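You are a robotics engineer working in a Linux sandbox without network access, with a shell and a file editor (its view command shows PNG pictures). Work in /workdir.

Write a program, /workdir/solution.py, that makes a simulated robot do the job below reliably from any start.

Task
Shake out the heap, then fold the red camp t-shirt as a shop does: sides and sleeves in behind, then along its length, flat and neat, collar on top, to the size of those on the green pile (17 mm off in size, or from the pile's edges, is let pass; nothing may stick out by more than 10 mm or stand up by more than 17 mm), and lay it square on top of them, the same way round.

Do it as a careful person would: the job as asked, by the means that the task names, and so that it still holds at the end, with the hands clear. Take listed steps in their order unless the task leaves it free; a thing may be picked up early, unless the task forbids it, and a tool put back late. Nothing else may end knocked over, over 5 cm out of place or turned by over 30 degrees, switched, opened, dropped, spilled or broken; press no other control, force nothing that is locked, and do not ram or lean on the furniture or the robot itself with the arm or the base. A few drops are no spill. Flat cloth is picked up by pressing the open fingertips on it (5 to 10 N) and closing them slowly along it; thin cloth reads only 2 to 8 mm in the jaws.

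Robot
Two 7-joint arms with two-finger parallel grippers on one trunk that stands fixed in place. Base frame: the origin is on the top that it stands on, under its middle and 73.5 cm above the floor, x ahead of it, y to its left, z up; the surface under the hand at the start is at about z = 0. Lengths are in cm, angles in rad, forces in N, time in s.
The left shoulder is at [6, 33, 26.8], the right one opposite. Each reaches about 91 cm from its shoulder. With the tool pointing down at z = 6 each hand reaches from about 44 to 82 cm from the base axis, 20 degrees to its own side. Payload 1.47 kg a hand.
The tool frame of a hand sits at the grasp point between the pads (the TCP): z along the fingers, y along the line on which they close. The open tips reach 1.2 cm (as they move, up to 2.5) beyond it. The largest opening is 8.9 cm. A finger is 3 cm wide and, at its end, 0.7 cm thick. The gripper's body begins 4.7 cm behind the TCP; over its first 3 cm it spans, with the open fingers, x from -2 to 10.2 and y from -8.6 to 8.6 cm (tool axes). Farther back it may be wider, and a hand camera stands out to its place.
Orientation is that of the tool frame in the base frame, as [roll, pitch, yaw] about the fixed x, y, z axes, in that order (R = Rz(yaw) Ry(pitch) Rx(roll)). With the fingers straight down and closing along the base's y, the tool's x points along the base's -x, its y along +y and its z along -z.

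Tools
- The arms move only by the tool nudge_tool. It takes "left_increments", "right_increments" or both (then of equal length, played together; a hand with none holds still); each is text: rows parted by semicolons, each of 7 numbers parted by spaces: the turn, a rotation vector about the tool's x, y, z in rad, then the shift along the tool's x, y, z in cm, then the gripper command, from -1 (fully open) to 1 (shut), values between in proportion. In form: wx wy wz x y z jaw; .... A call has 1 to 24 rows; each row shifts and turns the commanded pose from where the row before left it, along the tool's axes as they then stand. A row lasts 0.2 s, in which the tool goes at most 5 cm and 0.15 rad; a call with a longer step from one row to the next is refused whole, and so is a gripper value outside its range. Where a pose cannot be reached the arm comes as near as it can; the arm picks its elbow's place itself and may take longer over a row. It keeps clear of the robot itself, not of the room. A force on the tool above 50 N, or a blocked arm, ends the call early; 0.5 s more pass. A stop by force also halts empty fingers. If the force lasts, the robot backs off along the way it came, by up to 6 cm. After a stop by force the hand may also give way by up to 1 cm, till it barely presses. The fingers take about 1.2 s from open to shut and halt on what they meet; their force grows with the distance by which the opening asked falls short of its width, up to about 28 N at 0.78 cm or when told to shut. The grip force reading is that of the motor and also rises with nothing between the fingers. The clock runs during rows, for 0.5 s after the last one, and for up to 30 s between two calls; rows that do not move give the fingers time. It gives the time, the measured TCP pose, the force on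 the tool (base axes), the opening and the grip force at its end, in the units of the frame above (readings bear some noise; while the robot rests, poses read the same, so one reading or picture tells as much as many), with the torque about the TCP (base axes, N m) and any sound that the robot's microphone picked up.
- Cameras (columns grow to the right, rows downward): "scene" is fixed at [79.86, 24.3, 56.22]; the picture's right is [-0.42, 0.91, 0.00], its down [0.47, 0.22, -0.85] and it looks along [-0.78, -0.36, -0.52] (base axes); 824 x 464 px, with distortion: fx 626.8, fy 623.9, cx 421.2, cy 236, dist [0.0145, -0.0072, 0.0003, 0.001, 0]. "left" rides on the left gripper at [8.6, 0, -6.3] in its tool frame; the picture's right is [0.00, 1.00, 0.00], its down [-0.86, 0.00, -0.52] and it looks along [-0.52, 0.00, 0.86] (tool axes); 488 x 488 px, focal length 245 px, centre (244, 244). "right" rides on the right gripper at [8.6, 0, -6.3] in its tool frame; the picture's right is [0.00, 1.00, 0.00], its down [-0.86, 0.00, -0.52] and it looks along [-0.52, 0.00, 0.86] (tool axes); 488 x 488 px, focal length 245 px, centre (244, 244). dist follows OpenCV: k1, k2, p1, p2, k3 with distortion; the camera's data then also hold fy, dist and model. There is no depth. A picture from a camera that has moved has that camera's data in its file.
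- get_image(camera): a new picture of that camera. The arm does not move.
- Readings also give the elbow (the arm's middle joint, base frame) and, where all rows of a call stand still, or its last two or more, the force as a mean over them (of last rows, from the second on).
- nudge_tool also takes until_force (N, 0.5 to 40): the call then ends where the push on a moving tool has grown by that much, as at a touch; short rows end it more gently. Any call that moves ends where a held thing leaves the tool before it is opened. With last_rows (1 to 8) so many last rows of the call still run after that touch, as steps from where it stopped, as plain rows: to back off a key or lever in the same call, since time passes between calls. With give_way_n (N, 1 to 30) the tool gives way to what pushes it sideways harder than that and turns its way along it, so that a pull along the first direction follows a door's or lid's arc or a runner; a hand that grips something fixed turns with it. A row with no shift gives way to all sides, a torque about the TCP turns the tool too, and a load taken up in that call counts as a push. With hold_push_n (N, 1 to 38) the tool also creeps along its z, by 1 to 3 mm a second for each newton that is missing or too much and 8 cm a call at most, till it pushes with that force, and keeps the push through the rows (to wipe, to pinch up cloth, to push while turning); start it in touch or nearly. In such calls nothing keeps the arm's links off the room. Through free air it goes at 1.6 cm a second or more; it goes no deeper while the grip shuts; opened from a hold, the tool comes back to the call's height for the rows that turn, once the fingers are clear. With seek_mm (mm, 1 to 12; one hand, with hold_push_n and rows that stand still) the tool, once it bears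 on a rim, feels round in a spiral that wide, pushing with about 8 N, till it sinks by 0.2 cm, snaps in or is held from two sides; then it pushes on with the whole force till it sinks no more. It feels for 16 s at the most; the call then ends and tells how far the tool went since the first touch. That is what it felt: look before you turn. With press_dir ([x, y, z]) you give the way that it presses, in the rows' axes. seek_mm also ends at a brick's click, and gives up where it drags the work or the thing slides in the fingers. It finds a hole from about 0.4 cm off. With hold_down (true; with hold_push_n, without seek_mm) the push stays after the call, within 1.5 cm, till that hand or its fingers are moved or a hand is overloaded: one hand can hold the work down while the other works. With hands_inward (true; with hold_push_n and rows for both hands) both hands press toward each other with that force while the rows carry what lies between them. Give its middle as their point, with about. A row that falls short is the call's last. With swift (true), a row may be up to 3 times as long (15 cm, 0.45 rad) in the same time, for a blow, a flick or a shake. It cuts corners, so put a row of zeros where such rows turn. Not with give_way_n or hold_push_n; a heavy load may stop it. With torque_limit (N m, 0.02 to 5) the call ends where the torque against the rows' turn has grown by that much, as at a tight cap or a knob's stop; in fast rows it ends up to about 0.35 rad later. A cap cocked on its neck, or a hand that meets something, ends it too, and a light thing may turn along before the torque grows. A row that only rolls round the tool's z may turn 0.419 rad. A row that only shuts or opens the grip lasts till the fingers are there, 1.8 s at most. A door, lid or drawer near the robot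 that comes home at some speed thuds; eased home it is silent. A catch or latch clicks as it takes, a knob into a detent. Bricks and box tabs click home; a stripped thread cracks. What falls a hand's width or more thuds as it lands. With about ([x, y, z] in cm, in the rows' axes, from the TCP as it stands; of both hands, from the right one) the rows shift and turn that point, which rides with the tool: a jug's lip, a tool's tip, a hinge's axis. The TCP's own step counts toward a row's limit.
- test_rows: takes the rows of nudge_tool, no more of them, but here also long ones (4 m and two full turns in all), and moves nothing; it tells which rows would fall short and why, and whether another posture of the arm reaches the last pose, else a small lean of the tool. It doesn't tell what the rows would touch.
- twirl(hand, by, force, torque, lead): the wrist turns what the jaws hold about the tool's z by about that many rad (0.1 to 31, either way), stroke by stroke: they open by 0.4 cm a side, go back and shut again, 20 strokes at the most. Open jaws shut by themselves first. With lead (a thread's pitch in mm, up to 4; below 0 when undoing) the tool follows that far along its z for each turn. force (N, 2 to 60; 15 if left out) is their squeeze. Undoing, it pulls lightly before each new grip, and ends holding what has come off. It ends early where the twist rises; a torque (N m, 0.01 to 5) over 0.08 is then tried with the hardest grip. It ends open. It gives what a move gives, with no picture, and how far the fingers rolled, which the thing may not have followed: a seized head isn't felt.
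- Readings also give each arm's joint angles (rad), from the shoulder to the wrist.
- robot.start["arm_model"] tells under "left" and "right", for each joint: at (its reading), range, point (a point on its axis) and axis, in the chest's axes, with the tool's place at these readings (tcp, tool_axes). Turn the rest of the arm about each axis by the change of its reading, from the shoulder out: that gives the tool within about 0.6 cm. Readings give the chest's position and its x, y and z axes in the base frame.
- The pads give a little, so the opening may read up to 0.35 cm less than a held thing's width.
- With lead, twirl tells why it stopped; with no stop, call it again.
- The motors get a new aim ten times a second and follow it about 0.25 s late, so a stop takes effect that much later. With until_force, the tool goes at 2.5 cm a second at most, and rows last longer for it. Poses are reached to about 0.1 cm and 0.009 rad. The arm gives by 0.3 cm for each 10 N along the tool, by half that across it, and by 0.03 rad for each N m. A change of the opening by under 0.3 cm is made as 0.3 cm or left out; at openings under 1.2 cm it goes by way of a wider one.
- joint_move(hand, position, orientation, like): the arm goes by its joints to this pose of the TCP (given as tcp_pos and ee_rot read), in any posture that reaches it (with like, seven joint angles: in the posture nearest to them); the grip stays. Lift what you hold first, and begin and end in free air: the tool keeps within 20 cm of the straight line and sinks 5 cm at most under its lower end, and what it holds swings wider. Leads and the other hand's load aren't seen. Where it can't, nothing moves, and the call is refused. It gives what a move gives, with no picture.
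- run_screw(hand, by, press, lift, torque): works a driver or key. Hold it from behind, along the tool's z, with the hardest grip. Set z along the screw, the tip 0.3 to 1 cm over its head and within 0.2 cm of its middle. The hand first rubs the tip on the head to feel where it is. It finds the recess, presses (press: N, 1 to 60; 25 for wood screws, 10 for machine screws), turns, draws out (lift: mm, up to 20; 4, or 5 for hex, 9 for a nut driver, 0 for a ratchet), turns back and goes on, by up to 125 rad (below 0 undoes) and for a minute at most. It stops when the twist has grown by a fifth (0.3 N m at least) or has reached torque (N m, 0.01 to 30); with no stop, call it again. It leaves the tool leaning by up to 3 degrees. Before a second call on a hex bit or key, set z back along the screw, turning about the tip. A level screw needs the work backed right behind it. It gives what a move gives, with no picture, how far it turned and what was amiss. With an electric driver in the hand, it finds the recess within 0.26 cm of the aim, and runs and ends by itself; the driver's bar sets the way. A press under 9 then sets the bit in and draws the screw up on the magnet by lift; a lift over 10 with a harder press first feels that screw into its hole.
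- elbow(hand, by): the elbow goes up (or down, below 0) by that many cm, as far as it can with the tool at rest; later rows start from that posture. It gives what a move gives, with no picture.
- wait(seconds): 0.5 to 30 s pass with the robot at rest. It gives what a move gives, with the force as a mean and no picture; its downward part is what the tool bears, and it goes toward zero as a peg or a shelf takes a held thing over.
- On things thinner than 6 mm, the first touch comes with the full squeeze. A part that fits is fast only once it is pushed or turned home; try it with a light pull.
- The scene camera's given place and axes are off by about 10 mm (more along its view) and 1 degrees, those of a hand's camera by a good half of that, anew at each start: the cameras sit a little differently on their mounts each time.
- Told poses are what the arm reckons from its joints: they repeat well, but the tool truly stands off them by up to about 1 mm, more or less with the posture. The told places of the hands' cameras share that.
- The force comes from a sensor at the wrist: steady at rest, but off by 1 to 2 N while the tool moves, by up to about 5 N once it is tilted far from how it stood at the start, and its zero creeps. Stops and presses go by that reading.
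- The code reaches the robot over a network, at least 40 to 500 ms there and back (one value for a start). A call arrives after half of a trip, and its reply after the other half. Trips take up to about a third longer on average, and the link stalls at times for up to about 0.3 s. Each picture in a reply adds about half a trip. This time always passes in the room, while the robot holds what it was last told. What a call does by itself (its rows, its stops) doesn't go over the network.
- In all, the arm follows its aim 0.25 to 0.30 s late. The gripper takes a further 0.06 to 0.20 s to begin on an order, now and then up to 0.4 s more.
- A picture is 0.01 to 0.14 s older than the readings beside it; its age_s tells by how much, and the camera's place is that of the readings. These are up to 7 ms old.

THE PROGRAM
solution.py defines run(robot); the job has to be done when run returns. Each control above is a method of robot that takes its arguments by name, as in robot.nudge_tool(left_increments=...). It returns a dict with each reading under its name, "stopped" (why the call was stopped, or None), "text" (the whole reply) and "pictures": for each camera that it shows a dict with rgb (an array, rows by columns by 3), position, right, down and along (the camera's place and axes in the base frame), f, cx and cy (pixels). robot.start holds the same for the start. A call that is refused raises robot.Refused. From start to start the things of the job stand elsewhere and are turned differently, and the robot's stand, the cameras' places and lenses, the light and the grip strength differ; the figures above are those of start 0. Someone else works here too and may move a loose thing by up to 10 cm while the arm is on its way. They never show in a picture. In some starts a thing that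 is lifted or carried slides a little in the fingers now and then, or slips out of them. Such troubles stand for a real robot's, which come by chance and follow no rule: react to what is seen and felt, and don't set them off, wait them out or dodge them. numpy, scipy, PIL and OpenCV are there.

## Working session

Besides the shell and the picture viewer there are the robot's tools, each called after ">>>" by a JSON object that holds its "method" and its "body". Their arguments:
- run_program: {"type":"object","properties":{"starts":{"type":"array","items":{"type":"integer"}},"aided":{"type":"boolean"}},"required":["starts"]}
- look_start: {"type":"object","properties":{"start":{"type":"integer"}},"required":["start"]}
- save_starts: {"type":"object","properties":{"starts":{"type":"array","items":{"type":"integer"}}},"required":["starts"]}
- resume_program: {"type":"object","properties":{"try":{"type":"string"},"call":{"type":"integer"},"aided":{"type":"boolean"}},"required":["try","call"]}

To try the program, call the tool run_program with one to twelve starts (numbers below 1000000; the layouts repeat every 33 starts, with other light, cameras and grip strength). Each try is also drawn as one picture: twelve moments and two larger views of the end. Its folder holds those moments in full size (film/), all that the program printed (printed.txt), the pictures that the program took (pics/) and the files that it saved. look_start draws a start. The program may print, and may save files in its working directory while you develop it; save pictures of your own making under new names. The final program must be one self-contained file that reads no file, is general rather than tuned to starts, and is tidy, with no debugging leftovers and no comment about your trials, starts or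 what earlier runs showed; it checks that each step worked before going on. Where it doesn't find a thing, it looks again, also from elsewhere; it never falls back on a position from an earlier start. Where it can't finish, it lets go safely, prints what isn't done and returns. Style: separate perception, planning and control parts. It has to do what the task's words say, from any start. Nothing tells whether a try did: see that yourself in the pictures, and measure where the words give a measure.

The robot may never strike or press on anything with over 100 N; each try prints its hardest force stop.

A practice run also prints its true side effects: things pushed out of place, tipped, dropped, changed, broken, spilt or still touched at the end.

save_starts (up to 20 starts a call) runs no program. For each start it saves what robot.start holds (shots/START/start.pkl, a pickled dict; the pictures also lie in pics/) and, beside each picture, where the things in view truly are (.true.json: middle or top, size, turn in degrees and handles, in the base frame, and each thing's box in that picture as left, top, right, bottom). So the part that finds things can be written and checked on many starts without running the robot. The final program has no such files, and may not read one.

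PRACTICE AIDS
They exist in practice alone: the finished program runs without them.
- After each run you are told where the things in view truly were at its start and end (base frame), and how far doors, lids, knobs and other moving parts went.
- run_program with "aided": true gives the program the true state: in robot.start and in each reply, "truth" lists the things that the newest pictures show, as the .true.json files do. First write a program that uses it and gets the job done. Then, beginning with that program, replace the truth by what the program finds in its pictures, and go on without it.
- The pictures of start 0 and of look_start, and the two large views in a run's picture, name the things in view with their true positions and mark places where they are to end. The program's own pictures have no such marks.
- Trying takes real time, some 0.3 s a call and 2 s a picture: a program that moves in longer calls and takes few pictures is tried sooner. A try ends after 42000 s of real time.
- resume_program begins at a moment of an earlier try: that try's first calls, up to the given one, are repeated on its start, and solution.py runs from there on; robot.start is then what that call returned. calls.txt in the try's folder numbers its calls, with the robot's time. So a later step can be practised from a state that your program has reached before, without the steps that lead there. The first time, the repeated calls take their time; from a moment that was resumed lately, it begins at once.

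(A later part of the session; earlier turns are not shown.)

```bash
cd /workdir && cat src/d2_moves.py src/e_control.py
```

```text
# ---------------------------------------------------------------- planning: grips and paths

CORNER_HANG, HEM_HANG = 32.0, 40.0  # how far the shirt hangs down from two far corners, and from its hem
PACKET_HANG, SCOOP = 16.4, rad(20)  # the packet is gripped this far from its fold, with the fingers leaning in


@dataclass
class Pinch:
    """Where the open fingers press on the cloth, and how far the hand travels while they shut."""
    xy: np.ndarray
    travel: np.ndarray
    yaw: float
    gap: float
    lean: np.ndarray
    hover: float
    floor: float = 0.0

    def above(self, hand, z):
        return pose_at(hand, self.xy, self.floor + z, self.yaw, self.gap, self.lean)

    def shut(self, hand):
        return self.above(hand, 0.3).shifted(self.travel, gap=0.0)


def edge_pinch(edge, inward, yaw, inset, hover=0.6, scoop=0.0):
    """The inner finger holds the cloth down while the outer one sweeps its edge up against it."""
    gap = inset + 1.5
    return Pinch(edge + inward * (inset - gap / 2), inward * (gap / 2 - 0.15), yaw, gap, inward * scoop, hover)


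def corner_pinch(hand, corner, yaw, depth, floor=0.0):
    """Both fingers gather the cloth behind a corner; a leaning hand closes where they stand level."""
    tip, inward = corner
    xy = tip + inward * (2.0 + depth)
    if np.linalg.norm(reach_lean(hand, [*xy, floor], NO_LEAN)) > rad(4):
        yaw = near_angle(easy_yaw(hand, xy), yaw, math.pi)
    return Pinch(xy, np.zeros(2), yaw, 4.0, NO_LEAN, 1.2, floor)


@dataclass
class Move:
    """Pinches, and the legs that follow from the poses in which the hands then are."""
    pinches: dict
    path: Callable

    def approach(self):
        return [{hand: pinch.above(hand, 13) for hand, pinch in self.pinches.items()},
                {hand: pinch.above(hand, pinch.hover + 3.5) for hand, pinch in self.pinches.items()},
                {"rows": 3, **{hand: pinch.above(hand, pinch.hover) for hand, pinch in self.pinches.items()}}]

    def preview(self):
        held = {hand: pinch.shut(hand) for hand, pinch in self.pinches.items()}
        return [self.approach()[0], held] + self.path(held)


def arc(held, ends, rise, steps=10):
    """Legs over half an ellipse from the held poses to the end poses, as a fold needs them."""
    def pose(hand, share):
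        start, end = held[hand], ends[hand]
        plain = start.blend(end, share)
        xy = start.xy + (end.xy - start.xy) * (1 - math.cos(math.pi * share)) / 2
        z = plain.tip[2] + rise * np.linalg.norm(end.xy - start.xy) / 2 * math.sin(math.pi * share)
        return pose_at(hand, xy, z, plain.yaw, 0.0, plain.lean)

    return [{hand: pose(hand, (i + 1) / steps) for hand in held} for i in range(steps)]


def line_yaws(places, site):
    """Yaws that close across the line between two places and keep the wrists in range on to the site."""
    line = heading(places[LEFT] - places[RIGHT])
    turn = near_angle(heading(perp(site.ahead)) - line, 0.0, 2 * math.pi)
    return {hand: near_angle(line, (easy_yaw(hand, xy) + easy_yaw(hand, site.at(SIDE[hand] * 16, 6)) - turn) / 2, math.pi)
            for hand, xy in places.items()}


def line_poses(site, held, width, along, z):
    """Both hands on a line across the site, turned along with the cloth that they hold."""
    across = heading(perp(site.ahead))
    turn = near_angle(across - heading(held[LEFT].xy - held[RIGHT].xy), 0.0, 2 * math.pi)
    poses = {}
    for hand in HANDS:
        yaw, easy = near_angle(across, held[hand].yaw + turn, math.pi), easy_yaw(hand, site.at(SIDE[hand] * 18, 12))
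        poses[hand] = pose_at(hand, site.at(SIDE[hand] * width / 2, along), z,
                              yaw if abs(yaw - easy) < 2.3 else near_angle(yaw, easy, math.pi))
    return poses


def hoist(site, hang):
    """The path that lifts what two hands hold until it hangs free over the site."""
    def path(held):
        width = np.linalg.norm(held[LEFT].xy - held[RIGHT].xy)
        return [{hand: moved(hand, pose, z=7) for hand, pose in held.items()},
                line_poses(site, held, width, 22, hang + 9)]

    return path


def lay_legs(site, held, width, hang):
    """Legs that lay the hanging cloth down toward the robot and draw it a little, to smooth it."""
    return [line_poses(site, held, width - less, along, z)
            for less, along, z in [(0.8, hang + 4, hang + 3), (0.8, hang, hang - 2), (0.8, 4, 3), (1.8, 0, 0.8)]]


def corner_lifts(corners, site, hang, depth):
    """Ways to take two corners and hang the shirt from them."""
    corners = dict(zip(HANDS, sorted(corners, key=lambda corner: -site.local(corner[0])[0])))
    yaws = line_yaws({hand: tip for hand, (tip, _) in corners.items()}, site)
    for turn in (0.0, 0.8, -0.8):
        yield Move({hand: corner_pinch(hand, corners[hand], yaws[hand] + turn * SIDE[hand], depth) for hand in HANDS},
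                   hoist(site, hang))


def hem_lifts(cloth, hem, site, depth):
    """Ways to take the hem beside its corners and hang the shirt from it."""
    edges = {}
    for hand in HANDS:
        out = perp(hem.ahead) * SIDE[hand] * np.sign(hem.ahead @ site.ahead)
        edges[hand] = cloth.edge(cloth.edge(hem.at(0, 2), out) - 1.8 * out, -hem.ahead)
    yaws = line_yaws(edges, site)
    for flipped in ((), (RIGHT,), (LEFT,)):
        turned = {hand: yaw - (hand in flipped) * math.copysign(math.pi, yaw - easy_yaw(hand, edges[hand]))
                  for hand, yaw in yaws.items()}
        yield Move({hand: edge_pinch(edges[hand], hem.ahead, turned[hand], 2.2 + depth) for hand in HANDS},
                   hoist(site, HEM_HANG))


def bundle_lays(corner, site, depth, floor):
    """Ways for the right hand to take a corner, to lift it clear and to trail the shirt across the site."""
    easy = (easy_yaw(RIGHT, corner[0]) + easy_yaw(RIGHT, site.at(0, 14))) / 2
    for turn in (0.0, 0.8, -0.8):
        def path(held):
            yaw = near_angle(heading(perp(site.ahead)), (held[RIGHT].yaw + 2 * easy) / 3, math.pi)
            return [{RIGHT: moved(RIGHT, held[RIGHT], z=14)}, {RIGHT: pose_at(RIGHT, site.at(8, 15), 56, yaw)}]

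        yaw = near_angle(heading(corner[1]) + turn, easy, math.pi)
        yield Move({RIGHT: corner_pinch(RIGHT, corner, yaw, depth, floor)}, path)


def trail_legs(site, yaw):
    return [{RIGHT: pose_at(RIGHT, site.at(across, 15), z, yaw)} for across, z in [(30, 52), (-22, 5), (-30, 2)]]


def tip_lifts(corner, holding, site, depth):
    """Ways for the left hand to take the far tip of what the right one holds, and to hang the shirt from both."""
    yaw = line_yaws({LEFT: corner[0], RIGHT: holding.xy}, site)[LEFT]
    for turn in (0.0, 0.8, -0.8):
        yield Move({LEFT: corner_pinch(LEFT, corner, yaw + turn, depth)},
                   lambda held: hoist(site, CORNER_HANG)({**held, RIGHT: holding}))


def sleeve_pulls(cloth, spread, sides, depth):
    """Ways to draw tucked sleeves out to where they belong."""
    frame = spread.frame()

    def path(held):
        goals = {hand: spread.at(SIDE[hand] * 22.6, 30.6) for hand in held}
        return [{hand: pose_at(hand, pose.xy + share * (goals[hand] - pose.xy), z, pose.yaw) for hand, pose in held.items()}
                for share, z in [(0.35, 2.2), (1.0, 0.9)]]

    for camera in (frame.ahead, -frame.ahead):
        pinches = {}
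        for hand in sides:
            out = frame.outward(hand)
            edge = cloth.edge(sleeve_tip(cloth, spread, hand) - 1.5 * frame.ahead, out, 0.8)
            inset = np.clip(abs(frame.local(edge)[0]) - HALF_WIDTH, 1.7, 2.2)
            pinches[hand] = edge_pinch(edge, -out, camera_yaw(hand, edge, camera), inset + depth)
        yield Move(pinches, path)


def side_folds(cloth, spread, side, half_width, depth):
    """Ways to fold one side and its sleeve over the back, the best one first."""
    frame = spread.frame()
    out, line = frame.outward(side), frame.at(SIDE[side] * half_width, 0)
    hem = cloth.edge(spread.at(SIDE[side] * HALF_WIDTH, 3.0), out)
    sleeve = cloth.edge(spread.at(SIDE[side] * SLEEVE_TIP[0], SLEEVE_TIP[1] - 0.7), out, 0.8)
    for tilt in (1.0, 0.5, 0.0):
        for at_sleeve in (side, other(side)):
            # edge, inset, and at the end: height, slack and lean
            parts = {other(at_sleeve): (hem, 1.8, 1.6, 1.4, rad(30) * tilt),
                     at_sleeve: (sleeve, 2.2, 1.9, 0.6, rad(15) * tilt)}

            def path(held, parts=parts):
                ends = {hand: Pose(np.array([*(held[hand].xy + out * (2 * (line - held[hand].xy) @ out + slack)), z]),
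                                   held[hand].yaw, out * lean, 0.0)
                        for hand, (_, _, z, slack, lean) in parts.items()}
                return arc(held, ends, 0.7)

            yield Move({hand: edge_pinch(edge, -out, camera_yaw(hand, edge, frame.ahead), inset + depth)
                        for hand, (edge, inset, *_) in parts.items()}, path)


def length_folds(cloth, strip, length, depth):
    """Ways to fold the collar end over the hem so that the packet has the given length."""
    ahead, pinches = strip.ahead, {}
    for hand in HANDS:
        out = strip.outward(hand)
        edge = cloth.edge(cloth.edge(strip.at(0, strip.length / 2 - 5), out) - 1.8 * out, ahead, 0.5)
        pinches[hand] = edge_pinch(edge, -ahead, camera_yaw(hand, edge, out), 3.0 + depth, hover=1.2)
    overshoot = 2 * length - strip.length + 0.5
    hem = strip.at(0, -strip.length / 2)
    least = next(draw for draw in range(40) if (hem + draw * ahead)[0] > 19)
    for draw in (least, least + 4, least + 8):
        for tilt in (rad(20), rad(10)):
            def path(held, draw=draw, tilt=tilt):
                held = {hand: moved(hand, pose, ahead * draw, 1.0 if draw else 0.0) for hand, pose in held.items()}
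                ends = {}
                for hand, pose in held.items():
                    across, along = strip.local(pose.xy - ahead * draw)
                    end = strip.at(across, draw - along - overshoot)
                    ends[hand] = Pose(np.array([*end, 2.0]), pose.yaw, ahead * tilt, 0.0)
                return [held] + arc(held, ends, 0.8, 14)

            yield Move(pinches, path)


def carry_poses(frame, packet, held, along, z, pitch, roll):
    """The hands as they gripped the packet, were it at frame and shifted along it; their wrists stay apart."""
    turn = near_angle(heading(frame.ahead) - heading(packet.ahead), 0.0, 2 * math.pi)
    lean, poses = frame.ahead * pitch + perp(frame.ahead) * roll, {}
    for hand in (LEFT, RIGHT):
        wanted = lean - frame.outward(hand) * SCOOP
        xy = frame.at(*(packet.local(held[hand].xy) + [0, along]))
        poses[hand] = pose_at(hand, xy, z, held[hand].yaw + turn, 0.0, wanted)
        lean = lean + poses[hand].lean - wanted
    return poses


def packet_lifts(cloth, packet, depth):
    """Ways to scoop up the packet by its sides, near the collar, and to let it hang."""
    def path(held):
        return [carry_poses(packet, packet, held, along, z, 0, 0) for along, z in
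                [(5, 8), (PACKET_HANG - 3, PACKET_HANG - 1), (PACKET_HANG - 3, PACKET_HANG + 10)]]

    for pitch in (0, -8, 8):
        pinches = {}
        for hand in HANDS:
            out = packet.outward(hand)
            edge = cloth.edge(packet.at(0, packet.length / 2 - PACKET_HANG), out)
            pinch = edge_pinch(edge, -out, camera_yaw(hand, edge, packet.ahead), 2.8 + depth, 1.8, SCOOP)
            pinches[hand] = replace(pinch, lean=pinch.lean + packet.ahead * rad(pitch))
        yield Move(pinches, path)


def stackings(packet, held, pile):
    """Paths that lay the hanging packet on the pile, from its fold on; held is where it was gripped."""
    for pitch in (0, -15, 15, -30):
        for roll in (0, -15, 15):
            yield [carry_poses(pile, packet, held, along, PILE_TOP + z, rad(pitch), rad(roll)) for along, z in
                   [(PACKET_HANG - 0.5, PACKET_HANG + 4), (PACKET_HANG - 0.5, PACKET_HANG + 1), (2.5, 5.4), (0.5, 1.3)]]


# ---------------------------------------------------------------- control

WIDEST = 8.9


class Arms:
    """Moves the hands through poses and notices stops and poses that were not reached."""

    def __init__(self, robot):
        self.robot, self.reply = robot, robot.start
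        self.asked = {hand: self.gap(hand) if self.gap(hand) > 1.5 else 0.0 for hand in HANDS}

    def gap(self, hand):
        return self.reply[hand + "_finger_gap"]

    def force(self, hand):
        return np.array(self.reply[hand + "_wrist_force"], float)

    def pose(self, hand):
        """The measured pose, with the opening that was last asked for."""
        axes = Rotation.from_euler("xyz", self.reply[hand + "_ee_rot"]).as_matrix()
        tip = np.array(self.reply[hand + "_tcp_pos"], float) + FINGER * axes[:, 2]
        lean = unit(axes[:2, 2]) * math.acos(min(1.0, -axes[2, 2]))
        wound = easy_yaw(hand, tip) + SIDE[hand] * self.reply[hand + "_joint angles"][6]
        yaw = near_angle(heading(-(leaning(lean).T @ axes)[:2, 0]), wound, 2 * math.pi)
        return Pose(tip, yaw, lean, self.asked[hand])

    def poses(self, hands):
        return {hand: self.pose(hand) for hand in hands}

    def track(self, legs, step, turn):
        """Each hand's poses, row by row. A leg maps hands to poses and may name its least "rows"."""
        track = {hand: [self.pose(hand)] for hand in HANDS if any(hand in leg for leg in legs)}
        for leg in legs:
            spans = {hand: (poses[-1], leg.get(hand, poses[-1])) for hand, poses in track.items()}
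            rows = max([leg.get("rows", 1)] + [a.rows_to(b, step, turn) for a, b in spans.values()])
            for hand, (a, b) in spans.items():
                track[hand] += [a.blend(b, (i + 1) / rows) for i in range(rows)]
        return track

    @staticmethod
    def increments(track, first, last):
        def row(a, b):
            axes = a.axes()
            numbers = [*Rotation.from_matrix(axes.T @ b.axes()).as_rotvec(), *(axes.T @ (b.tcp() - a.tcp())),
                       np.clip(1 - 2 * b.gap / WIDEST, -1, 1)]
            return " ".join(f"{number:.5f}" for number in numbers)

        return {hand + "_increments": ";".join(map(row, poses[first:last], poses[first + 1:last + 1]))
                for hand, poses in track.items()}

    def can_reach(self, legs):
        track = self.track([{hand: leg[hand] for hand in HANDS if hand in leg} for leg in legs], 200.0, 1.6)
        reply = self.robot.test_rows(**self.increments(track, 0, 24))
        return not any("fall short" in key for key in reply)

    def move(self, legs, step=4.6, turn=0.14, slack=1.5, **options):
        """Runs the legs; returns False where until_force ended them."""
        track = self.track(legs, step, turn)
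        count = len(next(iter(track.values()))) - 1
        share = math.ceil(count / math.ceil(count / 24))
        for first in range(0, count, share):
            last = min(first + share, count)
            self.reply = self.robot.nudge_tool(**self.increments(track, first, last), **options)
            self.asked.update({hand: poses[last].gap for hand, poses in track.items()})
            if self.reply["stopped"]:
                if "until_force" in options and "left the tool" not in self.reply["stopped"]:
                    return False
                raise Setback(self.reply["stopped"])
            for hand, poses in track.items():
                if np.linalg.norm(self.pose(hand).tip - poses[last].tip) > slack:
                    raise Setback(f"the {hand} hand did not reach its place")
        return True

    def picture(self, hand):
        return self.robot.get_image(camera=hand)["pictures"][hand]
```

```bash
cd /workdir && cat dev/spy.py dev/sites.py dev/h0.py dev/h1.py dev/gl.py dev/sv.py dev/sh.py
```

```text
import pickle as _pk, time as _tm, sys as _sys
class Spy:
    "development wrapper: logs calls and truth to files"
    def __init__(s,robot):
        s.r=robot; s.start=robot.start; s.Refused=robot.Refused; s.n=0; s.t0=_tm.time(); s.f=open("log.txt","w"); s.rec=[]; s.truth=None; s.pile=None; s.notes={}
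        s.take(robot.start); s.rec.append(dict(n=0,kind="start",truth=robot.start.get("truth"),notes=s.notes))
    def take(s,rep):
        for t in rep.get("truth") or []:
            if "red" in t["name"]: s.truth=t
            if "green" in t["name"] and t["centre"][2]>3: s.pile=t
    def log(s,*a): print(*a,file=s.f,flush=True)
    def tag(s):
        f=_sys._getframe(2); names=[]
        while f and f.f_code.co_name!="run":
            if f.f_code.co_name not in("move","picture","<listcomp>","<dictcomp>","<genexpr>"): names.append(f.f_code.co_name)
            f=f.f_back
        return "/".join(names[:2][::-1])
    def __getattr__(s,name):
        fn=getattr(s.r,name)
        def call(**kw):
            rep=fn(**kw); s.n+=1; s.take(rep); tag=s.tag()
            if name=="get_image":
                s.log(f"[{s.n}] look {kw['camera']} {tag}",s.truth and [s.truth[k] for k in("own_corners","neck","lies_open","top_z")])
                s.rec.append(dict(n=s.n,kind="look",tag=tag,cam=kw["camera"],truth=rep.get("truth")))
                _pk.dump(s.rec,open("rec.pkl","wb"))
            elif name=="test_rows":
                s.log(f"[{s.n}] test {tag}",*[k[0]+" "+v[v.find("("):][:110] for k,v in rep.items() if "fall short" in k])
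            elif "t" in rep:
                s.log(f"[{s.n}] {tag} t={rep['t']} real={_tm.time()-s.t0:.0f}",*[f"| {h[0]} {[round(x,1) for x in rep[h+'_tcp_pos']]} F{rep[h+'_wrist_force']} g{rep[h+'_finger_gap']} e{rep[h+'_elbow'][2]:.0f}".replace(", ",",") for h in ("left","right")],
                      "STOP "+str(rep["stopped"])[:150] if rep["stopped"] else "",*[l[:220] for l in rep["text"].split("\n") if "short" in l or "sound" in l or "slid" in l])
            return rep
        return call
import sys,time; sys.path.insert(0,'/workdir/dev')
from sh import *
exec("".join(open(f'/workdir/src/{n}.py').read() for n in ('d0_pose','d1_sites')))
L=pickle.load(open('/workdir/dev/layouts.pkl','rb')); ims=[]
for n in map(int,sys.argv[1:]):
    l=L[n]; T=np.unpackbits(l['table']).reshape(MAP_SHAPE)>0; B=Box(*l['pile']); t=time.time(); R=Room(T,B); a,f=R.airing_site(),R.folding_site()
    print(n,a.centre,round(math.degrees(heading(a.ahead))),f.centre,round(math.degrees(heading(f.ahead))),round(time.time()-t,1))
    im=np.zeros(MAP_SHAPE+(3,),np.uint8); im[T]=(90,140,180); im[R.to_pile<0]=(60,160,60); im[R.to_robot<0]=255
    for F,pts,c in ((a,mirrored([[26,-1],[18,31]]),(255,0,0)),(f,OUTLINE-[0,2],(0,0,255))):
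        cv2.polylines(im,[to_cell(np.array([F.at(*p) for p in pts])).round().astype(np.int32)],True,c,3)
    cv2.putText(im,str(n),(600,430),0,1.8,(0,255,255),3); ims.append(im)
mont(ims,4,470,'/workdir/dev/m.png')
MOUNTS8={'left':np.array([0,-.0044,.0016,.2877,.2195,-.5161]),'right':np.array([-.0017,-.0061,0,.4196,.4761,-.4492])}
def arc(now,c,n,zend,shorts,k,tilt,steps,spin=None):
    legs=[]
    for f in np.arange(1,steps+1)/steps:
        a=math.pi*f; leg={}
        for h,p in now.items():
            d=(c-p.tip[:2])@n; short=shorts[h]
            leg[h]=pose_at(h,p.tip[:2]+n*(2*d-short)*(1-math.cos(a))/2,p.tip[2]+(zend[h]-p.tip[2])*f+k*d*math.sin(a),p.yaw+(spin[h]*f if spin else 0),0,p.lean*(1-f)-n*rad(tilt[h])*f)
        legs.append(leg)
    return legs
def fold_over(G,hands,c,n,zend,short,tilt,k=0.7,steps=10,sweep=2.5,spin=None):
    now=G.A.poses(hands)
    for share in (1,0.5,0):
        legs=arc(now,c,n,zend,short,k,{h:t*share for h,t in tilt.items()},steps,spin)
        if G.A.can_reach(legs): break
    G.A.move(legs,step=3.5)
    G.release({h:n for h in hands},sweep)
def side_folds(G,S,mid,look=True):
    m=G.shirt(mid); S=fit_spread(m,np.array([1.,0]),dense(OUTLINE))[0]
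    for hs in (RIGHT,LEFT):
        if hs==LEFT: m=G.shirt(mid)
        s=SIDE[hs]; hh=other(hs); v=unit(S.axes[1]); o=perp(v)*s
        e1=edge_at(m,S.at(s*15.6,3.0),o); e2=edge_at(m,S.at(s*24,31.3),o,0.8)
        G.pinch({hh:(e1,-o,side_yaw(hh,e1,o,v)),hs:(e2,-o,side_yaw(hs,e2,o,v))},inset=1.8)
        fold_over(G,HANDS,S.at(0,21)+o*9.2,-o,{hh:1.6,hs:1.9},{hh:1.6,hs:0.7},{hh:30,hs:15},sweep=2.2)
    return S
def run(robot):
    robot=Spy(robot); G=Rig(robot); A=G.A; R,L=RIGHT,LEFT; G.mounts=MOUNTS8; robot.notes["mounts"]=G.mounts
    mid=(34,-6); m=G.shirt(mid); S=fit_spread(m,np.array([1.,0]),dense(OUTLINE))[0]; v=unit(S.axes[1])
    for h in (R,L):
        s=SIDE[h]; o=perp(v)*s
        for e,zend,short,tilt in ((edge_at(m,S.at(s*15.6,3.0),o),1.6,1.2,30),(edge_at(m,S.at(s*24,31.3),o,0.8),1.9,0.3,15)):
            G.pinch({h:(e,-o,side_yaw(h,e,o,v))},inset=1.8,lean={h:-o*rad(5)})
            fold_over(G,[h],S.at(0,21)+o*9.2,-o,{h:zend},{h:short},{h:tilt},sweep=2.2,steps=8)
        m=G.shirt(mid,plane=0.8)
    B=fit_box(m,v,rad(10)); robot.log("strip",B); v=B.up; u=perp(v); g={}
    for h in HANDS:
        o=u*SIDE[h]; p=edge_at(m,B.at(0,16),o)-o*1.7; e=edge_at(m,p,v,0.5); g[h]=(e,-v,side_yaw(h,e,v,o)); robot.log("edge",B.local(e))
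    G.pinch(g,inset=2.9,gap=4.4,hover=1.2,lean={h:-v*rad(6) for h in HANDS}); now=A.poses(HANDS); legs=[]
    for f in np.arange(1,15)/14:
        leg={}
        for h,p in now.items():
            q=B.local(p.tip[:2]); end=B.at(q[0],-B.length/2+0.4); d=np.linalg.norm(end-p.tip[:2])/2
            leg[h]=pose_at(h,p.tip[:2]+(end-p.tip[:2])*(1-math.cos(math.pi*f))/2,p.tip[2]+(2.0-p.tip[2])*f+0.8*d*math.sin(math.pi*f),p.yaw,0,p.lean*(1-f)+v*rad(20)*f)
        legs.append(leg)
    A.move(legs,step=3.5); A.picture(R); A.picture(L)
    G.release({h:-v for h in HANDS},4)
    P=find_pile(G.look((50,38),50,L),G.table); robot.notes["pile"]=vars(P)
    m=G.shirt((26,-5),42,plane=1.5); B=fit_box(m,-v,rad(10)); robot.log("packet",B); v=-B.up; u=perp(v); g={}
    tilt=rad(20)
    for h in HANDS:
        o=u*SIDE[h]; e=edge_at(m,B.at(0,-B.length/2+16.9),o); g[h]=(e,-o,side_yaw(h,e,o,v)); robot.log("edge",B.local(e))
    G.pinch(g,inset=2.8,gap=4.4,hover=1.8,lean={h:g[h][1]*tilt for h in HANDS}); now=A.poses(HANDS)
    w=np.linalg.norm(now[L].tip-now[R].tip); c=(now[L].tip+now[R].tip)[:2]/2; hang=(B.at(0,-B.length/2)-c)@v
    robot.log("w",w,"hang",hang)
    def both(c,z,ahead,lean=0):
        turn=near_angle(heading(ahead)-heading(v),0,2*math.pi)
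        return {h:pose_at(h,c+perp(ahead)*SIDE[h]*w/2,z,now[h].yaw+turn,0,ahead*lean-perp(ahead)*SIDE[h]*tilt) for h in HANDS}
    a=-P.up; far=P.at(0,-B.length/2+0.5)
    A.move([both(c+v*5,8,v),both(c+v*(hang-3),hang-1,v),both(c+v*(hang-3),hang+10,v)],step=3.5)
    A.picture("scene")
    legs=[both(far-a*1.0,hang+9,a),both(far-a*1.0,hang+6,a),both(far-a*(hang-2),10.5,a),both(far-a*hang,6.4,a)]
    A.move(legs[:2],step=3,slack=4); A.move(legs[2:],step=2.0,slack=4)
    now=A.poses(HANDS); out={h:perp(a)*SIDE[h] for h in HANDS}
    A.move([{**{h:p.shifted(out[h]*0.7,0.3,gap=2.) for h,p in now.items()},"rows":3},{h:p.shifted(out[h]*1.5,0.8,gap=2.) for h,p in now.items()},{h:p.shifted(out[h]*4.5,0.8,gap=2.) for h,p in now.items()},{h:p.shifted(out[h]*5,5,gap=2.) for h,p in now.items()}],step=1.6,slack=9)
    G.look(P.centre,42,L); A.picture("scene")
def easy_grip_yaw(h,xy,n): return near_angle(heading(n)+math.pi/2,easy_yaw(h,xy),math.pi)
def side_yaw(h,xy,n,camera):
    "closing along n, camera toward the given way"
    y=heading(n)+math.pi/2
    if -direction(y)@camera<0: y+=math.pi
    return near_angle(y,easy_yaw(h,xy),2*math.pi)
class Rig:
    def __init__(s,robot):
        s.robot=robot; s.A=Arms(robot); s.mounts={h:np.zeros(6) for h in HANDS}; s.table=np.ones(MAP_SHAPE,bool)
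    def survey(s):
        pics=[]; s.rise(HANDS,25)
        for (x,y,z),yaw in SURVEY:
            s.A.move([{h:view_pose((x,SIDE[h]*y,z),SIDE[h]*rad(yaw)) for h in HANDS}],slack=9)
            pics+=[(h,s.A.picture(h)) for h in HANDS]
        s.mounts=calibrate(pics); s.table=find_table([View(h,p,s.mounts[h]) for h,p in pics]); s.robot.notes["mounts"]=s.mounts
        s.robot.log("mounts",{h:m.round(4).tolist() for h,m in s.mounts.items()})
    def rise(s,hands,z):
        now=s.A.poses(hands)
        if any(p.tip[2]<z-1 for p in now.values()):
            s.A.move([{h:pose_at(h,p.tip,max(z,p.tip[2]),p.yaw,p.gap) for h,p in now.items()}],slack=9)
    def parked(s,h):
        xy=[30,SIDE[h]*40]; m=easy_yaw(h,xy)
        return pose_at(h,xy,30,float(np.clip(s.A.aim[h].yaw,m-1.8,m+1.8)),4)
    def look(s,xy,z=58,h=RIGHT):
        s.rise(HANDS,12)
        s.A.move([{h:view_pose((*xy,z),SIDE[h]*math.pi),other(h):s.parked(other(h))}],slack=9)
        return View(h,s.A.picture(h),s.mounts[h])
    def shirt(s,xy,z=58,h=RIGHT,plane=0.5):
        return cloth_mask(s.look(xy,z,h),plane,"red",grow(s.table,6))[0]
    def pinch(s,grips,inset=1.8,gap=3.2,push=6,floor=0.,hover=0.6,lean=None):
        "grips: hand -> (edge point, inward, yaw)"
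        A=s.A
        at=lambda z:{h:pose_at(h,e+n*(inset-gap/2),floor+z,y,gap,lean[h] if lean else (0,0)) for h,(e,n,y) in grips.items()}
        idle={other(h):s.parked(other(h)) for h in grips if other(h) not in grips}
        A.move([{**at(13),**idle},at(hover+3.5),{**at(hover),"rows":3}])
        now=A.poses(grips)
        A.move([{**now,"rows":3},{**{h:p.shifted(grips[h][1]*(gap/2-0.15),gap=0.) for h,p in now.items()},"rows":6},{"rows":1}],hold_push_n=push,slack=6)
    def release(s,ways,sweep=3.5):
        A=s.A; now=A.poses(ways)
        A.move([{**{h:p.shifted(-ways[h]*0.6,gap=2.) for h,p in now.items()},"rows":3},{h:p.shifted(ways[h]*sweep,gap=2.) for h,p in now.items()},
                {h:p.shifted(ways[h]*(sweep+1),3,gap=2.) for h,p in now.items()}],step=1.6,slack=9)
        s.rise(ways,13)
    def turn_over(s,hands,c,n,zend,short,k=0.7,tilt=35,steps=10,sweep=2.5,spin=None):
        A=s.A; now=A.poses(hands); legs=[]
        for f in np.arange(1,steps+1)/steps:
            a=math.pi*f; leg={}
            for h,p in now.items():
                d=(c-p.tip[:2])@n
                leg[h]=pose_at(h,p.tip[:2]+n*(2*d-short)*(1-math.cos(a))/2,p.tip[2]+(zend-p.tip[2])*f+k*d*math.sin(a),p.yaw+(spin[h]*f if spin else 0),0,-n*rad(tilt)*f)
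            legs.append(leg)
        A.move(legs,step=3.5)
        s.release({h:n for h in hands},sweep)
def measure_flat(mask,up):
    "frame at the hem's middle"
    pts=GRID[mask]
    for _ in range(3):
        u=perp(up); a,b=pts@u,pts@up; lo,hi=np.percentile(b,[0.7,99.95])
        low=(b>lo+3)&(b<lo+9); top=b>hi-2.2
        ua=np.percentile(a[low],[1,99]).mean(); ub=np.percentile(a[top],[3,97]).mean()
        up=unit(up*(hi-lo-7)+u*(ub-ua))
    u=perp(up); a,b=pts@u,pts@up; hi=b.max(); uc=np.percentile(a[b>hi-2.2],[3,97]).mean()
    return Box(u*uc+up*hi,up,0,0)
def edge_at(mask,p,out,band=1.2):
    "the outermost place of the mask on the line through p"
    q=GRID[mask]-p; q=q[np.abs(q@perp(out))<band]
    return p+out*(np.percentile(q@out,99)+0.2)
def extreme(mask,d): q=GRID[mask]; return q[np.argmax(q@d)]
from sh import *
"calibrated top views and raw scene pictures of runs"
cols=int(sys.argv[1]); ims=[]
for d in sys.argv[2:]:
    rec=pickle.load(open(d+'/rec.pkl','rb')); M=rec[0].get('notes',{}).get('mounts')
    for f,r,t in looks(d):
        lab=d.split('/')[-1].replace('start','')+' '+str(r['n'])
        if 'survey' in r['tag']: continue
        if r['cam']=='scene':
            im=cv2.imread(f); im=cv2.resize(im,(600,338)); im=np.pad(im,((0,202),(0,0),(0,0))); cv2.putText(im,lab,(5,22),0,0.7,(255,255,255),2); ims.append(im)
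        else:
            v=View(r['cam'],load(f),M[r['cam']])
            if r['tag'].split('/')[-1] not in ('look','shirt'):
                im=np.pad(cv2.resize(cv2.imread(f),(540,540)),((0,0),(0,60),(0,0))); cv2.putText(im,lab,(5,22),0,0.7,(255,255,255),2); ims.append(im); continue
            im=top(v,t,lab) if v.eye[2]>46 else top(v,t,lab,half=(16.2,18),res=0.06,z=6.6 if t and t['top_z']>6.5 else 1.8)
            g=[q for q in r['truth'] or [] if 'green' in q['name'] and q['centre'][2]>3]
            if g and v.eye[2]<46:
                B=Box(np.array(g[0]['centre'][:2]),direction(rad(g[0]['yaw']+90)),18.9,22.9)
                Q=np.array([B.at(a*9.45,b*11.45) for a,b in((1,1),(1,-1),(-1,-1),(-1,1))])
                cv2.polylines(im,[((Q-v.eye[:2]+[16.2,18])[:,::-1]/0.06).round().astype(np.int32)],True,(255,255,0),1)
            ims.append(im)
ims=ims[int(os.environ.get("SKIP",0)):]
mont(ims,cols,min(600,1900//cols),'/workdir/dev/m.png')
import sys; sys.path.insert(0,'/workdir/dev')
from show import *
exec("".join(open(f'/workdir/src/{n}.py').read() for n in ('a_head','b_maps','c_things')))
def views(d,skip=('survey',)):
    rec=pickle.load(open(d+'/rec.pkl','rb')); M=rec[0].get('notes',{}).get('mounts') or {h:np.zeros(6) for h in HANDS}
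    for f,r,t in looks(d):
        if r['cam']!='scene' and not any(s in r['tag'] for s in skip): yield View(r['cam'],load(f),M[r['cam']]),r,t
def top(v,t,label,c=None,half=(27,30),res=0.1,z=0.6):
    c=v.eye[:2] if c is None else c
    X,Y=np.meshgrid(np.arange(-half[0],half[0],res)+c[0],np.arange(-half[1],half[1],res)+c[1],indexing='ij')
    im=cv2.remap(v.rgb,v.pixel(np.stack([X,Y],-1),z).astype(np.float32),None,cv2.INTER_CUBIC)[:,:,::-1].copy()
    if t:
        for k,q in enumerate(t['own_corners']+[t['neck']]):
            cv2.putText(im,'HhSsN'[k],(int((q[1]-Y[0,0])/res)-4,int((q[0]-X[0,0])/res)+4),0,0.5,(0,255,255),1)
        label+=f" z{t['top_z']}"
    cv2.putText(im,label,(5,22),0,0.7,(255,255,255),2); return im
if __name__=='__main__':
    cols=int(sys.argv[1]); ims=[top(v,t,d.split('/')[-1].replace('start','')+' '+str(r['n'])) for d in sys.argv[2:] for v,r,t in views(d)]
    mont(ims,cols,min(600,1900//cols),'/workdir/dev/m.png')
```

```bash
cd /workdir && cat dev/fl.py dev/f1.py dev/feas.py; ls runs | head -100; ls old old/src1; nproc; free -g
```

```text
def TP(tip,yaw,gap,lean=(0,0)):
    p=Pose(np.zeros(3),yaw,np.array(lean,float),gap); p.pos=np.array(tip,float)-2.5*p.rot()[:,2]; return p
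def top_view(h,xy,height=60,yaw=None,gap=0.):
    yaw=mid_yaw(h,xy) if yaw is None else yaw
    p=Pose(np.zeros(3),yaw,-direction(yaw)*rad(13.5),gap)
    p.pos=np.array([*xy,height])-p.rot()@np.array([8.6,0,-6.3]); return p
def park(A,h,z=35):
    xy=[32,SHOULDER[h][1]*1.05]; m=mid_yaw(h,xy)
    return P(h,[*xy,z],float(np.clip(A.aim[h].yaw,m-2.2,m+2.2)),4)
def observe(A,xy,height=58,h="right",tag="observe"):
    A.move([{h:top_view(h,xy,height,yaw=-math.pi if h=="right" else math.pi,gap=4),other(h):park(A,other(h))}],tag=tag)
    return A.look(h)
def grip_yaw(h,xy,d): return near_angle(heading(d),mid_yaw(h,xy),math.pi)
def close_yaw(h,xy,d,away=None):
    "fingers close along d"
    y=grip_yaw(h,xy,perp(d))
    if away is not None and -direction(y)@away<0:
        m=mid_yaw(h,xy); y+=math.pi if y<m else -math.pi
    return y
def edge_pinch(A,tg,gap=3.5,push=6,shift=1.0):
    "tg: hand -> (inner finger's place, inward direction, yaw)"
    at=lambda z,g,k:{h:P(h,[*(q-n*k),z],y,g) for h,(q,n,y) in tg.items()}
    A.move([at(14,gap,gap/2),at(7,gap,gap/2),{**at(3.0,gap,gap/2),"rows":3}],tag="approach")
    now={h:A.measured(h,A.aim[h]) for h in tg}
    A.move([{**now,"rows":3},{**{h:replace(p,gap=0.,pos=p.pos+[*(tg[h][1]*max(0.07,shift*gap/2)),0]) for h,p in now.items()},"rows":6},{"rows":1}],hold_push_n=push,tag="pinch")
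def tip(A,h): p=A.measured(h,A.aim[h]); return p.pos+2.5*p.rot()[:,2]
def fold(A,hands,c,n,k=0.75,tilt=45,zend=1.5,short=1.0,steps=10):
    t0={h:tip(A,h) for h in hands}; legs=[]
    for i in range(1,steps+1):
        f=i/steps; a=math.pi*f; leg={}
        for h in hands:
            d=(c-t0[h][:2])@n
            xy=t0[h][:2]+n*(2*d-short)*(1-math.cos(a))/2
            leg[h]=TP([*xy,t0[h][2]+(zend-t0[h][2])*f+k*d*math.sin(a)],A.aim[h].yaw,0,-n*rad(tilt)*f)
        legs.append(leg)
    A.move(legs,tag="fold",step=3.5)
    A.look(hands[0])
    end=legs[-1]
    A.move([{**{h:replace(p,gap=2.5) for h,p in end.items()},"rows":2},{h:replace(p,gap=2.5,pos=p.pos-4*p.rot()[:,2]) for h,p in end.items()},
            {h:P(h,p.pos+[*(n*3),14],p.yaw,3.5) for h,p in end.items()}],tag="release")
def frame(T):
    C=np.array(T["own_corners"])[:,:2]; N=np.array(T["neck"])[:2]; o=(C[0]+C[1])/2; v=unit(N-o); u=perp(v)
    return C,N,o,u,v
def TP(tip,yaw,gap,lean=(0,0)):
    p=Pose(np.zeros(3),yaw,np.array(lean,float),gap); p.pos=np.array(tip,float)-2.5*p.rot()[:,2]; return p
def top_view(h,xy,height=60,yaw=None,gap=0.):
    yaw=mid_yaw(h,xy) if yaw is None else yaw
    p=Pose(np.zeros(3),yaw,-direction(yaw)*rad(13.5),gap)
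    p.pos=np.array([*xy,height])-p.rot()@np.array([8.6,0,-6.3]); return p
def park(A,h,z=35):
    xy=[32,SHOULDER[h][1]*1.05]; m=mid_yaw(h,xy)
    return P(h,[*xy,z],float(np.clip(A.aim[h].yaw,m-2.2,m+2.2)),4)
def observe(A,xy,height=58,h="right",tag="observe"):
    A.move([{h:top_view(h,xy,height,yaw=-math.pi if h=="right" else math.pi,gap=4),other(h):park(A,other(h))}],tag=tag)
    return A.look(h)
def grip_yaw(h,xy,d): return near_angle(heading(d),mid_yaw(h,xy),math.pi)
def close_yaw(h,xy,d,away=None):
    "fingers close along d"
    y=grip_yaw(h,xy,perp(d))
    if away is not None and -direction(y)@away<0:
        m=mid_yaw(h,xy); y+=math.pi if y<m else -math.pi
    return y
def edge_pinch(A,tg,gap=3.5,push=6,shift=1.0):
    "tg: hand -> (inner finger's place, inward direction, yaw)"
    at=lambda z,g,k:{h:P(h,[*(q-n*k),z],y,g) for h,(q,n,y) in tg.items()}
    A.move([at(14,gap,gap/2),at(7,gap,gap/2),{**at(3.0,gap,gap/2),"rows":3}],tag="approach")
    now={h:A.measured(h,A.aim[h]) for h in tg}
    A.move([{**now,"rows":3},{**{h:replace(p,gap=0.,pos=p.pos+[*(tg[h][1]*max(0.07,shift*gap/2)),0]) for h,p in now.items()},"rows":6},{"rows":1}],hold_push_n=push,tag="pinch")
def tip(A,h): p=A.measured(h,A.aim[h]); return p.pos+2.5*p.rot()[:,2]
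def fold(A,hands,c,n,k=0.75,tilt=45,zend=1.5,short=1.0,steps=10):
    t0={h:tip(A,h) for h in hands}; legs=[]
    for i in range(1,steps+1):
        f=i/steps; a=math.pi*f; leg={}
        for h in hands:
            d=(c-t0[h][:2])@n
            xy=t0[h][:2]+n*(2*d-short)*(1-math.cos(a))/2
            leg[h]=TP([*xy,t0[h][2]+(zend-t0[h][2])*f+k*d*math.sin(a)],A.aim[h].yaw,0,-n*rad(tilt)*f)
        legs.append(leg)
    A.move(legs,tag="fold",step=3.5)
    A.look(hands[0])
    end=legs[-1]
    A.move([{**{h:replace(p,gap=2.5) for h,p in end.items()},"rows":2},{h:replace(p,gap=2.5,pos=p.pos-4*p.rot()[:,2]) for h,p in end.items()},
            {h:P(h,p.pos+[*(n*3),14],p.yaw,3.5) for h,p in end.items()}],tag="release")
def frame(T):
    C=np.array(T["own_corners"])[:,:2]; N=np.array(T["neck"])[:2]; o=(C[0]+C[1])/2; v=unit(N-o); u=perp(v)
    return C,N,o,u,v
def run(robot):
    robot=Spy(robot); A=Arms(robot); R,L="right","left"
    A.look(R); C,N,o,u,v=frame(robot.truth); mid=(o+N)/2
    sl=sorted(C[2:],key=lambda t:t[1]); tg={}
    for h,t,s in ((R,sl[0],-1),(L,sl[1],1)):
        q=t-v*2.5-s*u*1.8; tg[h]=(q,-s*u,close_yaw(h,q,u))
    edge_pinch(A,tg); A.look(R); A.look(L)
    goal={R:o+v*30.5-u*22,L:o+v*30.5+u*22}
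    A.move([{h:TP([*(tip(A,h)[:2]+goal[h])/2,5],A.aim[h].yaw,0) for h in HANDS},{h:TP([*goal[h],3],A.aim[h].yaw,0) for h in HANDS},{h:TP([*goal[h],0.8],A.aim[h].yaw,0) for h in HANDS}],step=2,tag="pull")
    A.move([{**{h:TP([*goal[h],0.8],A.aim[h].yaw,3) for h in HANDS},"rows":2},{h:TP([*goal[h],12],A.aim[h].yaw,3) for h in HANDS}],tag="release")
    observe(A,mid); C,N,o,u,v=frame(robot.truth)
    for s in (-1,1):
        hem=max(C[:2],key=lambda t:s*(t-o)@u); slv=max(C[2:],key=lambda t:s*(t-o)@u); n=-s*u
        hh,hs=(L,R) if s<0 else (R,L)
        q1=hem+v*2.5+n*2.5; q2=slv-v*3.5+n*4
        edge_pinch(A,{hh:(q1,n,close_yaw(hh,q1,n,-v)),hs:(q2,n,close_yaw(hs,q2,n,v))})
        fold(A,[hh,hs],o+s*u*9.45,n)
        observe(A,mid)
    tg={}
    for h,s in ((R,-1),(L,1)):
        q=N-v*3.8+s*u*6.8; tg[h]=(q,-v,close_yaw(h,q,v,s*u))
    edge_pinch(A,tg)
    fold(A,[R,L],N-v*22.5,-v,zend=3,steps=14)
    observe(A,o+v*8,height=45)
    A.look("scene")
def flat_cloth(F,pts=OUTLINE):
    m=np.zeros(MAP_SHAPE,np.uint8); cv2.fillPoly(m,[to_cell(np.array([F.at(*p) for p in pts])).round().astype(np.int32)],1); return Cloth(m>0,m>9,True)
def run(robot):
    A=Arms(robot); f=open("log.txt","w"); key=round(robot.start["left_tcp_pos"][0],1)
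    th={41.6:0,36.5:-20,44.6:20,38.0:-40}[key]
    A.move([SURVEY[0]],slack=9)
    def why(legs):
        track=A.track([{h:l[h] for h in HANDS if h in l} for l in legs],200.,1.6); r=robot.test_rows(**A.increments(track,0,24))
        return [k[0]+v[v.find("("):][:60] for k,v in r.items() if "fall short" in k]
    for x in (8,12,16,20,24):
        for y in (-20,-15,-10,-5,0):
            F=Frame(np.array([x,y],float),direction(rad(th))); c=flat_cloth(F); S=Spread(F.centre,np.array([perp(F.ahead),F.ahead]))
            A.move([{RIGHT:view_pose((*F.at(0,21),58),rad(th)-math.pi),LEFT:parked(LEFT,3.5)}],slack=50)
            out=[]; notes=[]
            for side in (RIGHT,LEFT):
                res=[why(m.preview()) for m in side_folds(c,S,side,9.2,0)]; out.append("".join("." if r else "Y" for r in res)); notes+=res[-2:] if all(res) else []
            strip=Box(F.at(0,21),F.ahead,18.6,42); c=flat_cloth(F,mirrored([[9.3,0],[9.3,39.6],[4.5,42]])); s=""
            for m in length_folds(c,strip,22.3,0):
                r=why(m.preview()); s+="." if r else "Y"
                if not r: break
            out.append(s.ljust(10)); notes+=[r] if r else []
            pk=Box(F.at(0,8),F.ahead,18.6,22.3); c=Cloth(pk.mask(),None,True); m=next(transfers(c,pk,pk,0)); r=why(m.preview()[:5]); out.append("." if r else "Y")
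            r2=why([{h:pose_at(h,F.at(SIDE[h]*14,a),z,near_angle(rad(90+th),easy_yaw(h,F.at(SIDE[h]*14,15)),math.pi)) for h in HANDS} for a,z in ((25,46),(44,43),(4.8,3),(1.8,0.8),(-1,0.8),(-2,10))]); out.append("." if r2 else "Y")
            print(th,x,y,*out,"|",notes,r,r2,file=f,flush=True)
002_start1
004_start1
005_start1
006_start1
006_start17
006_start19
006_start6
007_start1
007_start10
007_start11
007_start16
007_start17
007_start19
007_start22
007_start23
007_start29
007_start6
007_start8
007_start9
008_start1
008_start11
008_start17
008_start19
008_start23
008_start6
008_start8
008_start9
009_start8
010_start8
011_start0
011_start12
011_start14
011_start15
011_start18
011_start2
011_start20
011_start25
011_start3
011_start30
011_start31
011_start4
012_start29
013_start8
014_start6
015_start8
016_start8
017_start8
018_start8
019_start8
020_start8
021_start8
022_start8
023_start8
024_start1
024_start10
024_start11
024_start13
024_start16
024_start17
024_start19
024_start5
024_start6
024_start7
024_start8
024_start9
025_start21
025_start22
025_start23
025_start24
025_start26
025_start27
025_start28
025_start29
025_start32
026_start0
026_start22
026_start27
026_start8
old:
src1

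old/src1:
a_head.py
b_maps.py
c_things.py
d0_pose.py
e_control.py
2
               total        used        free      shared  buff/cache   available
Mem:               3           0           3           0           0           3
Swap:              0           0           0
```

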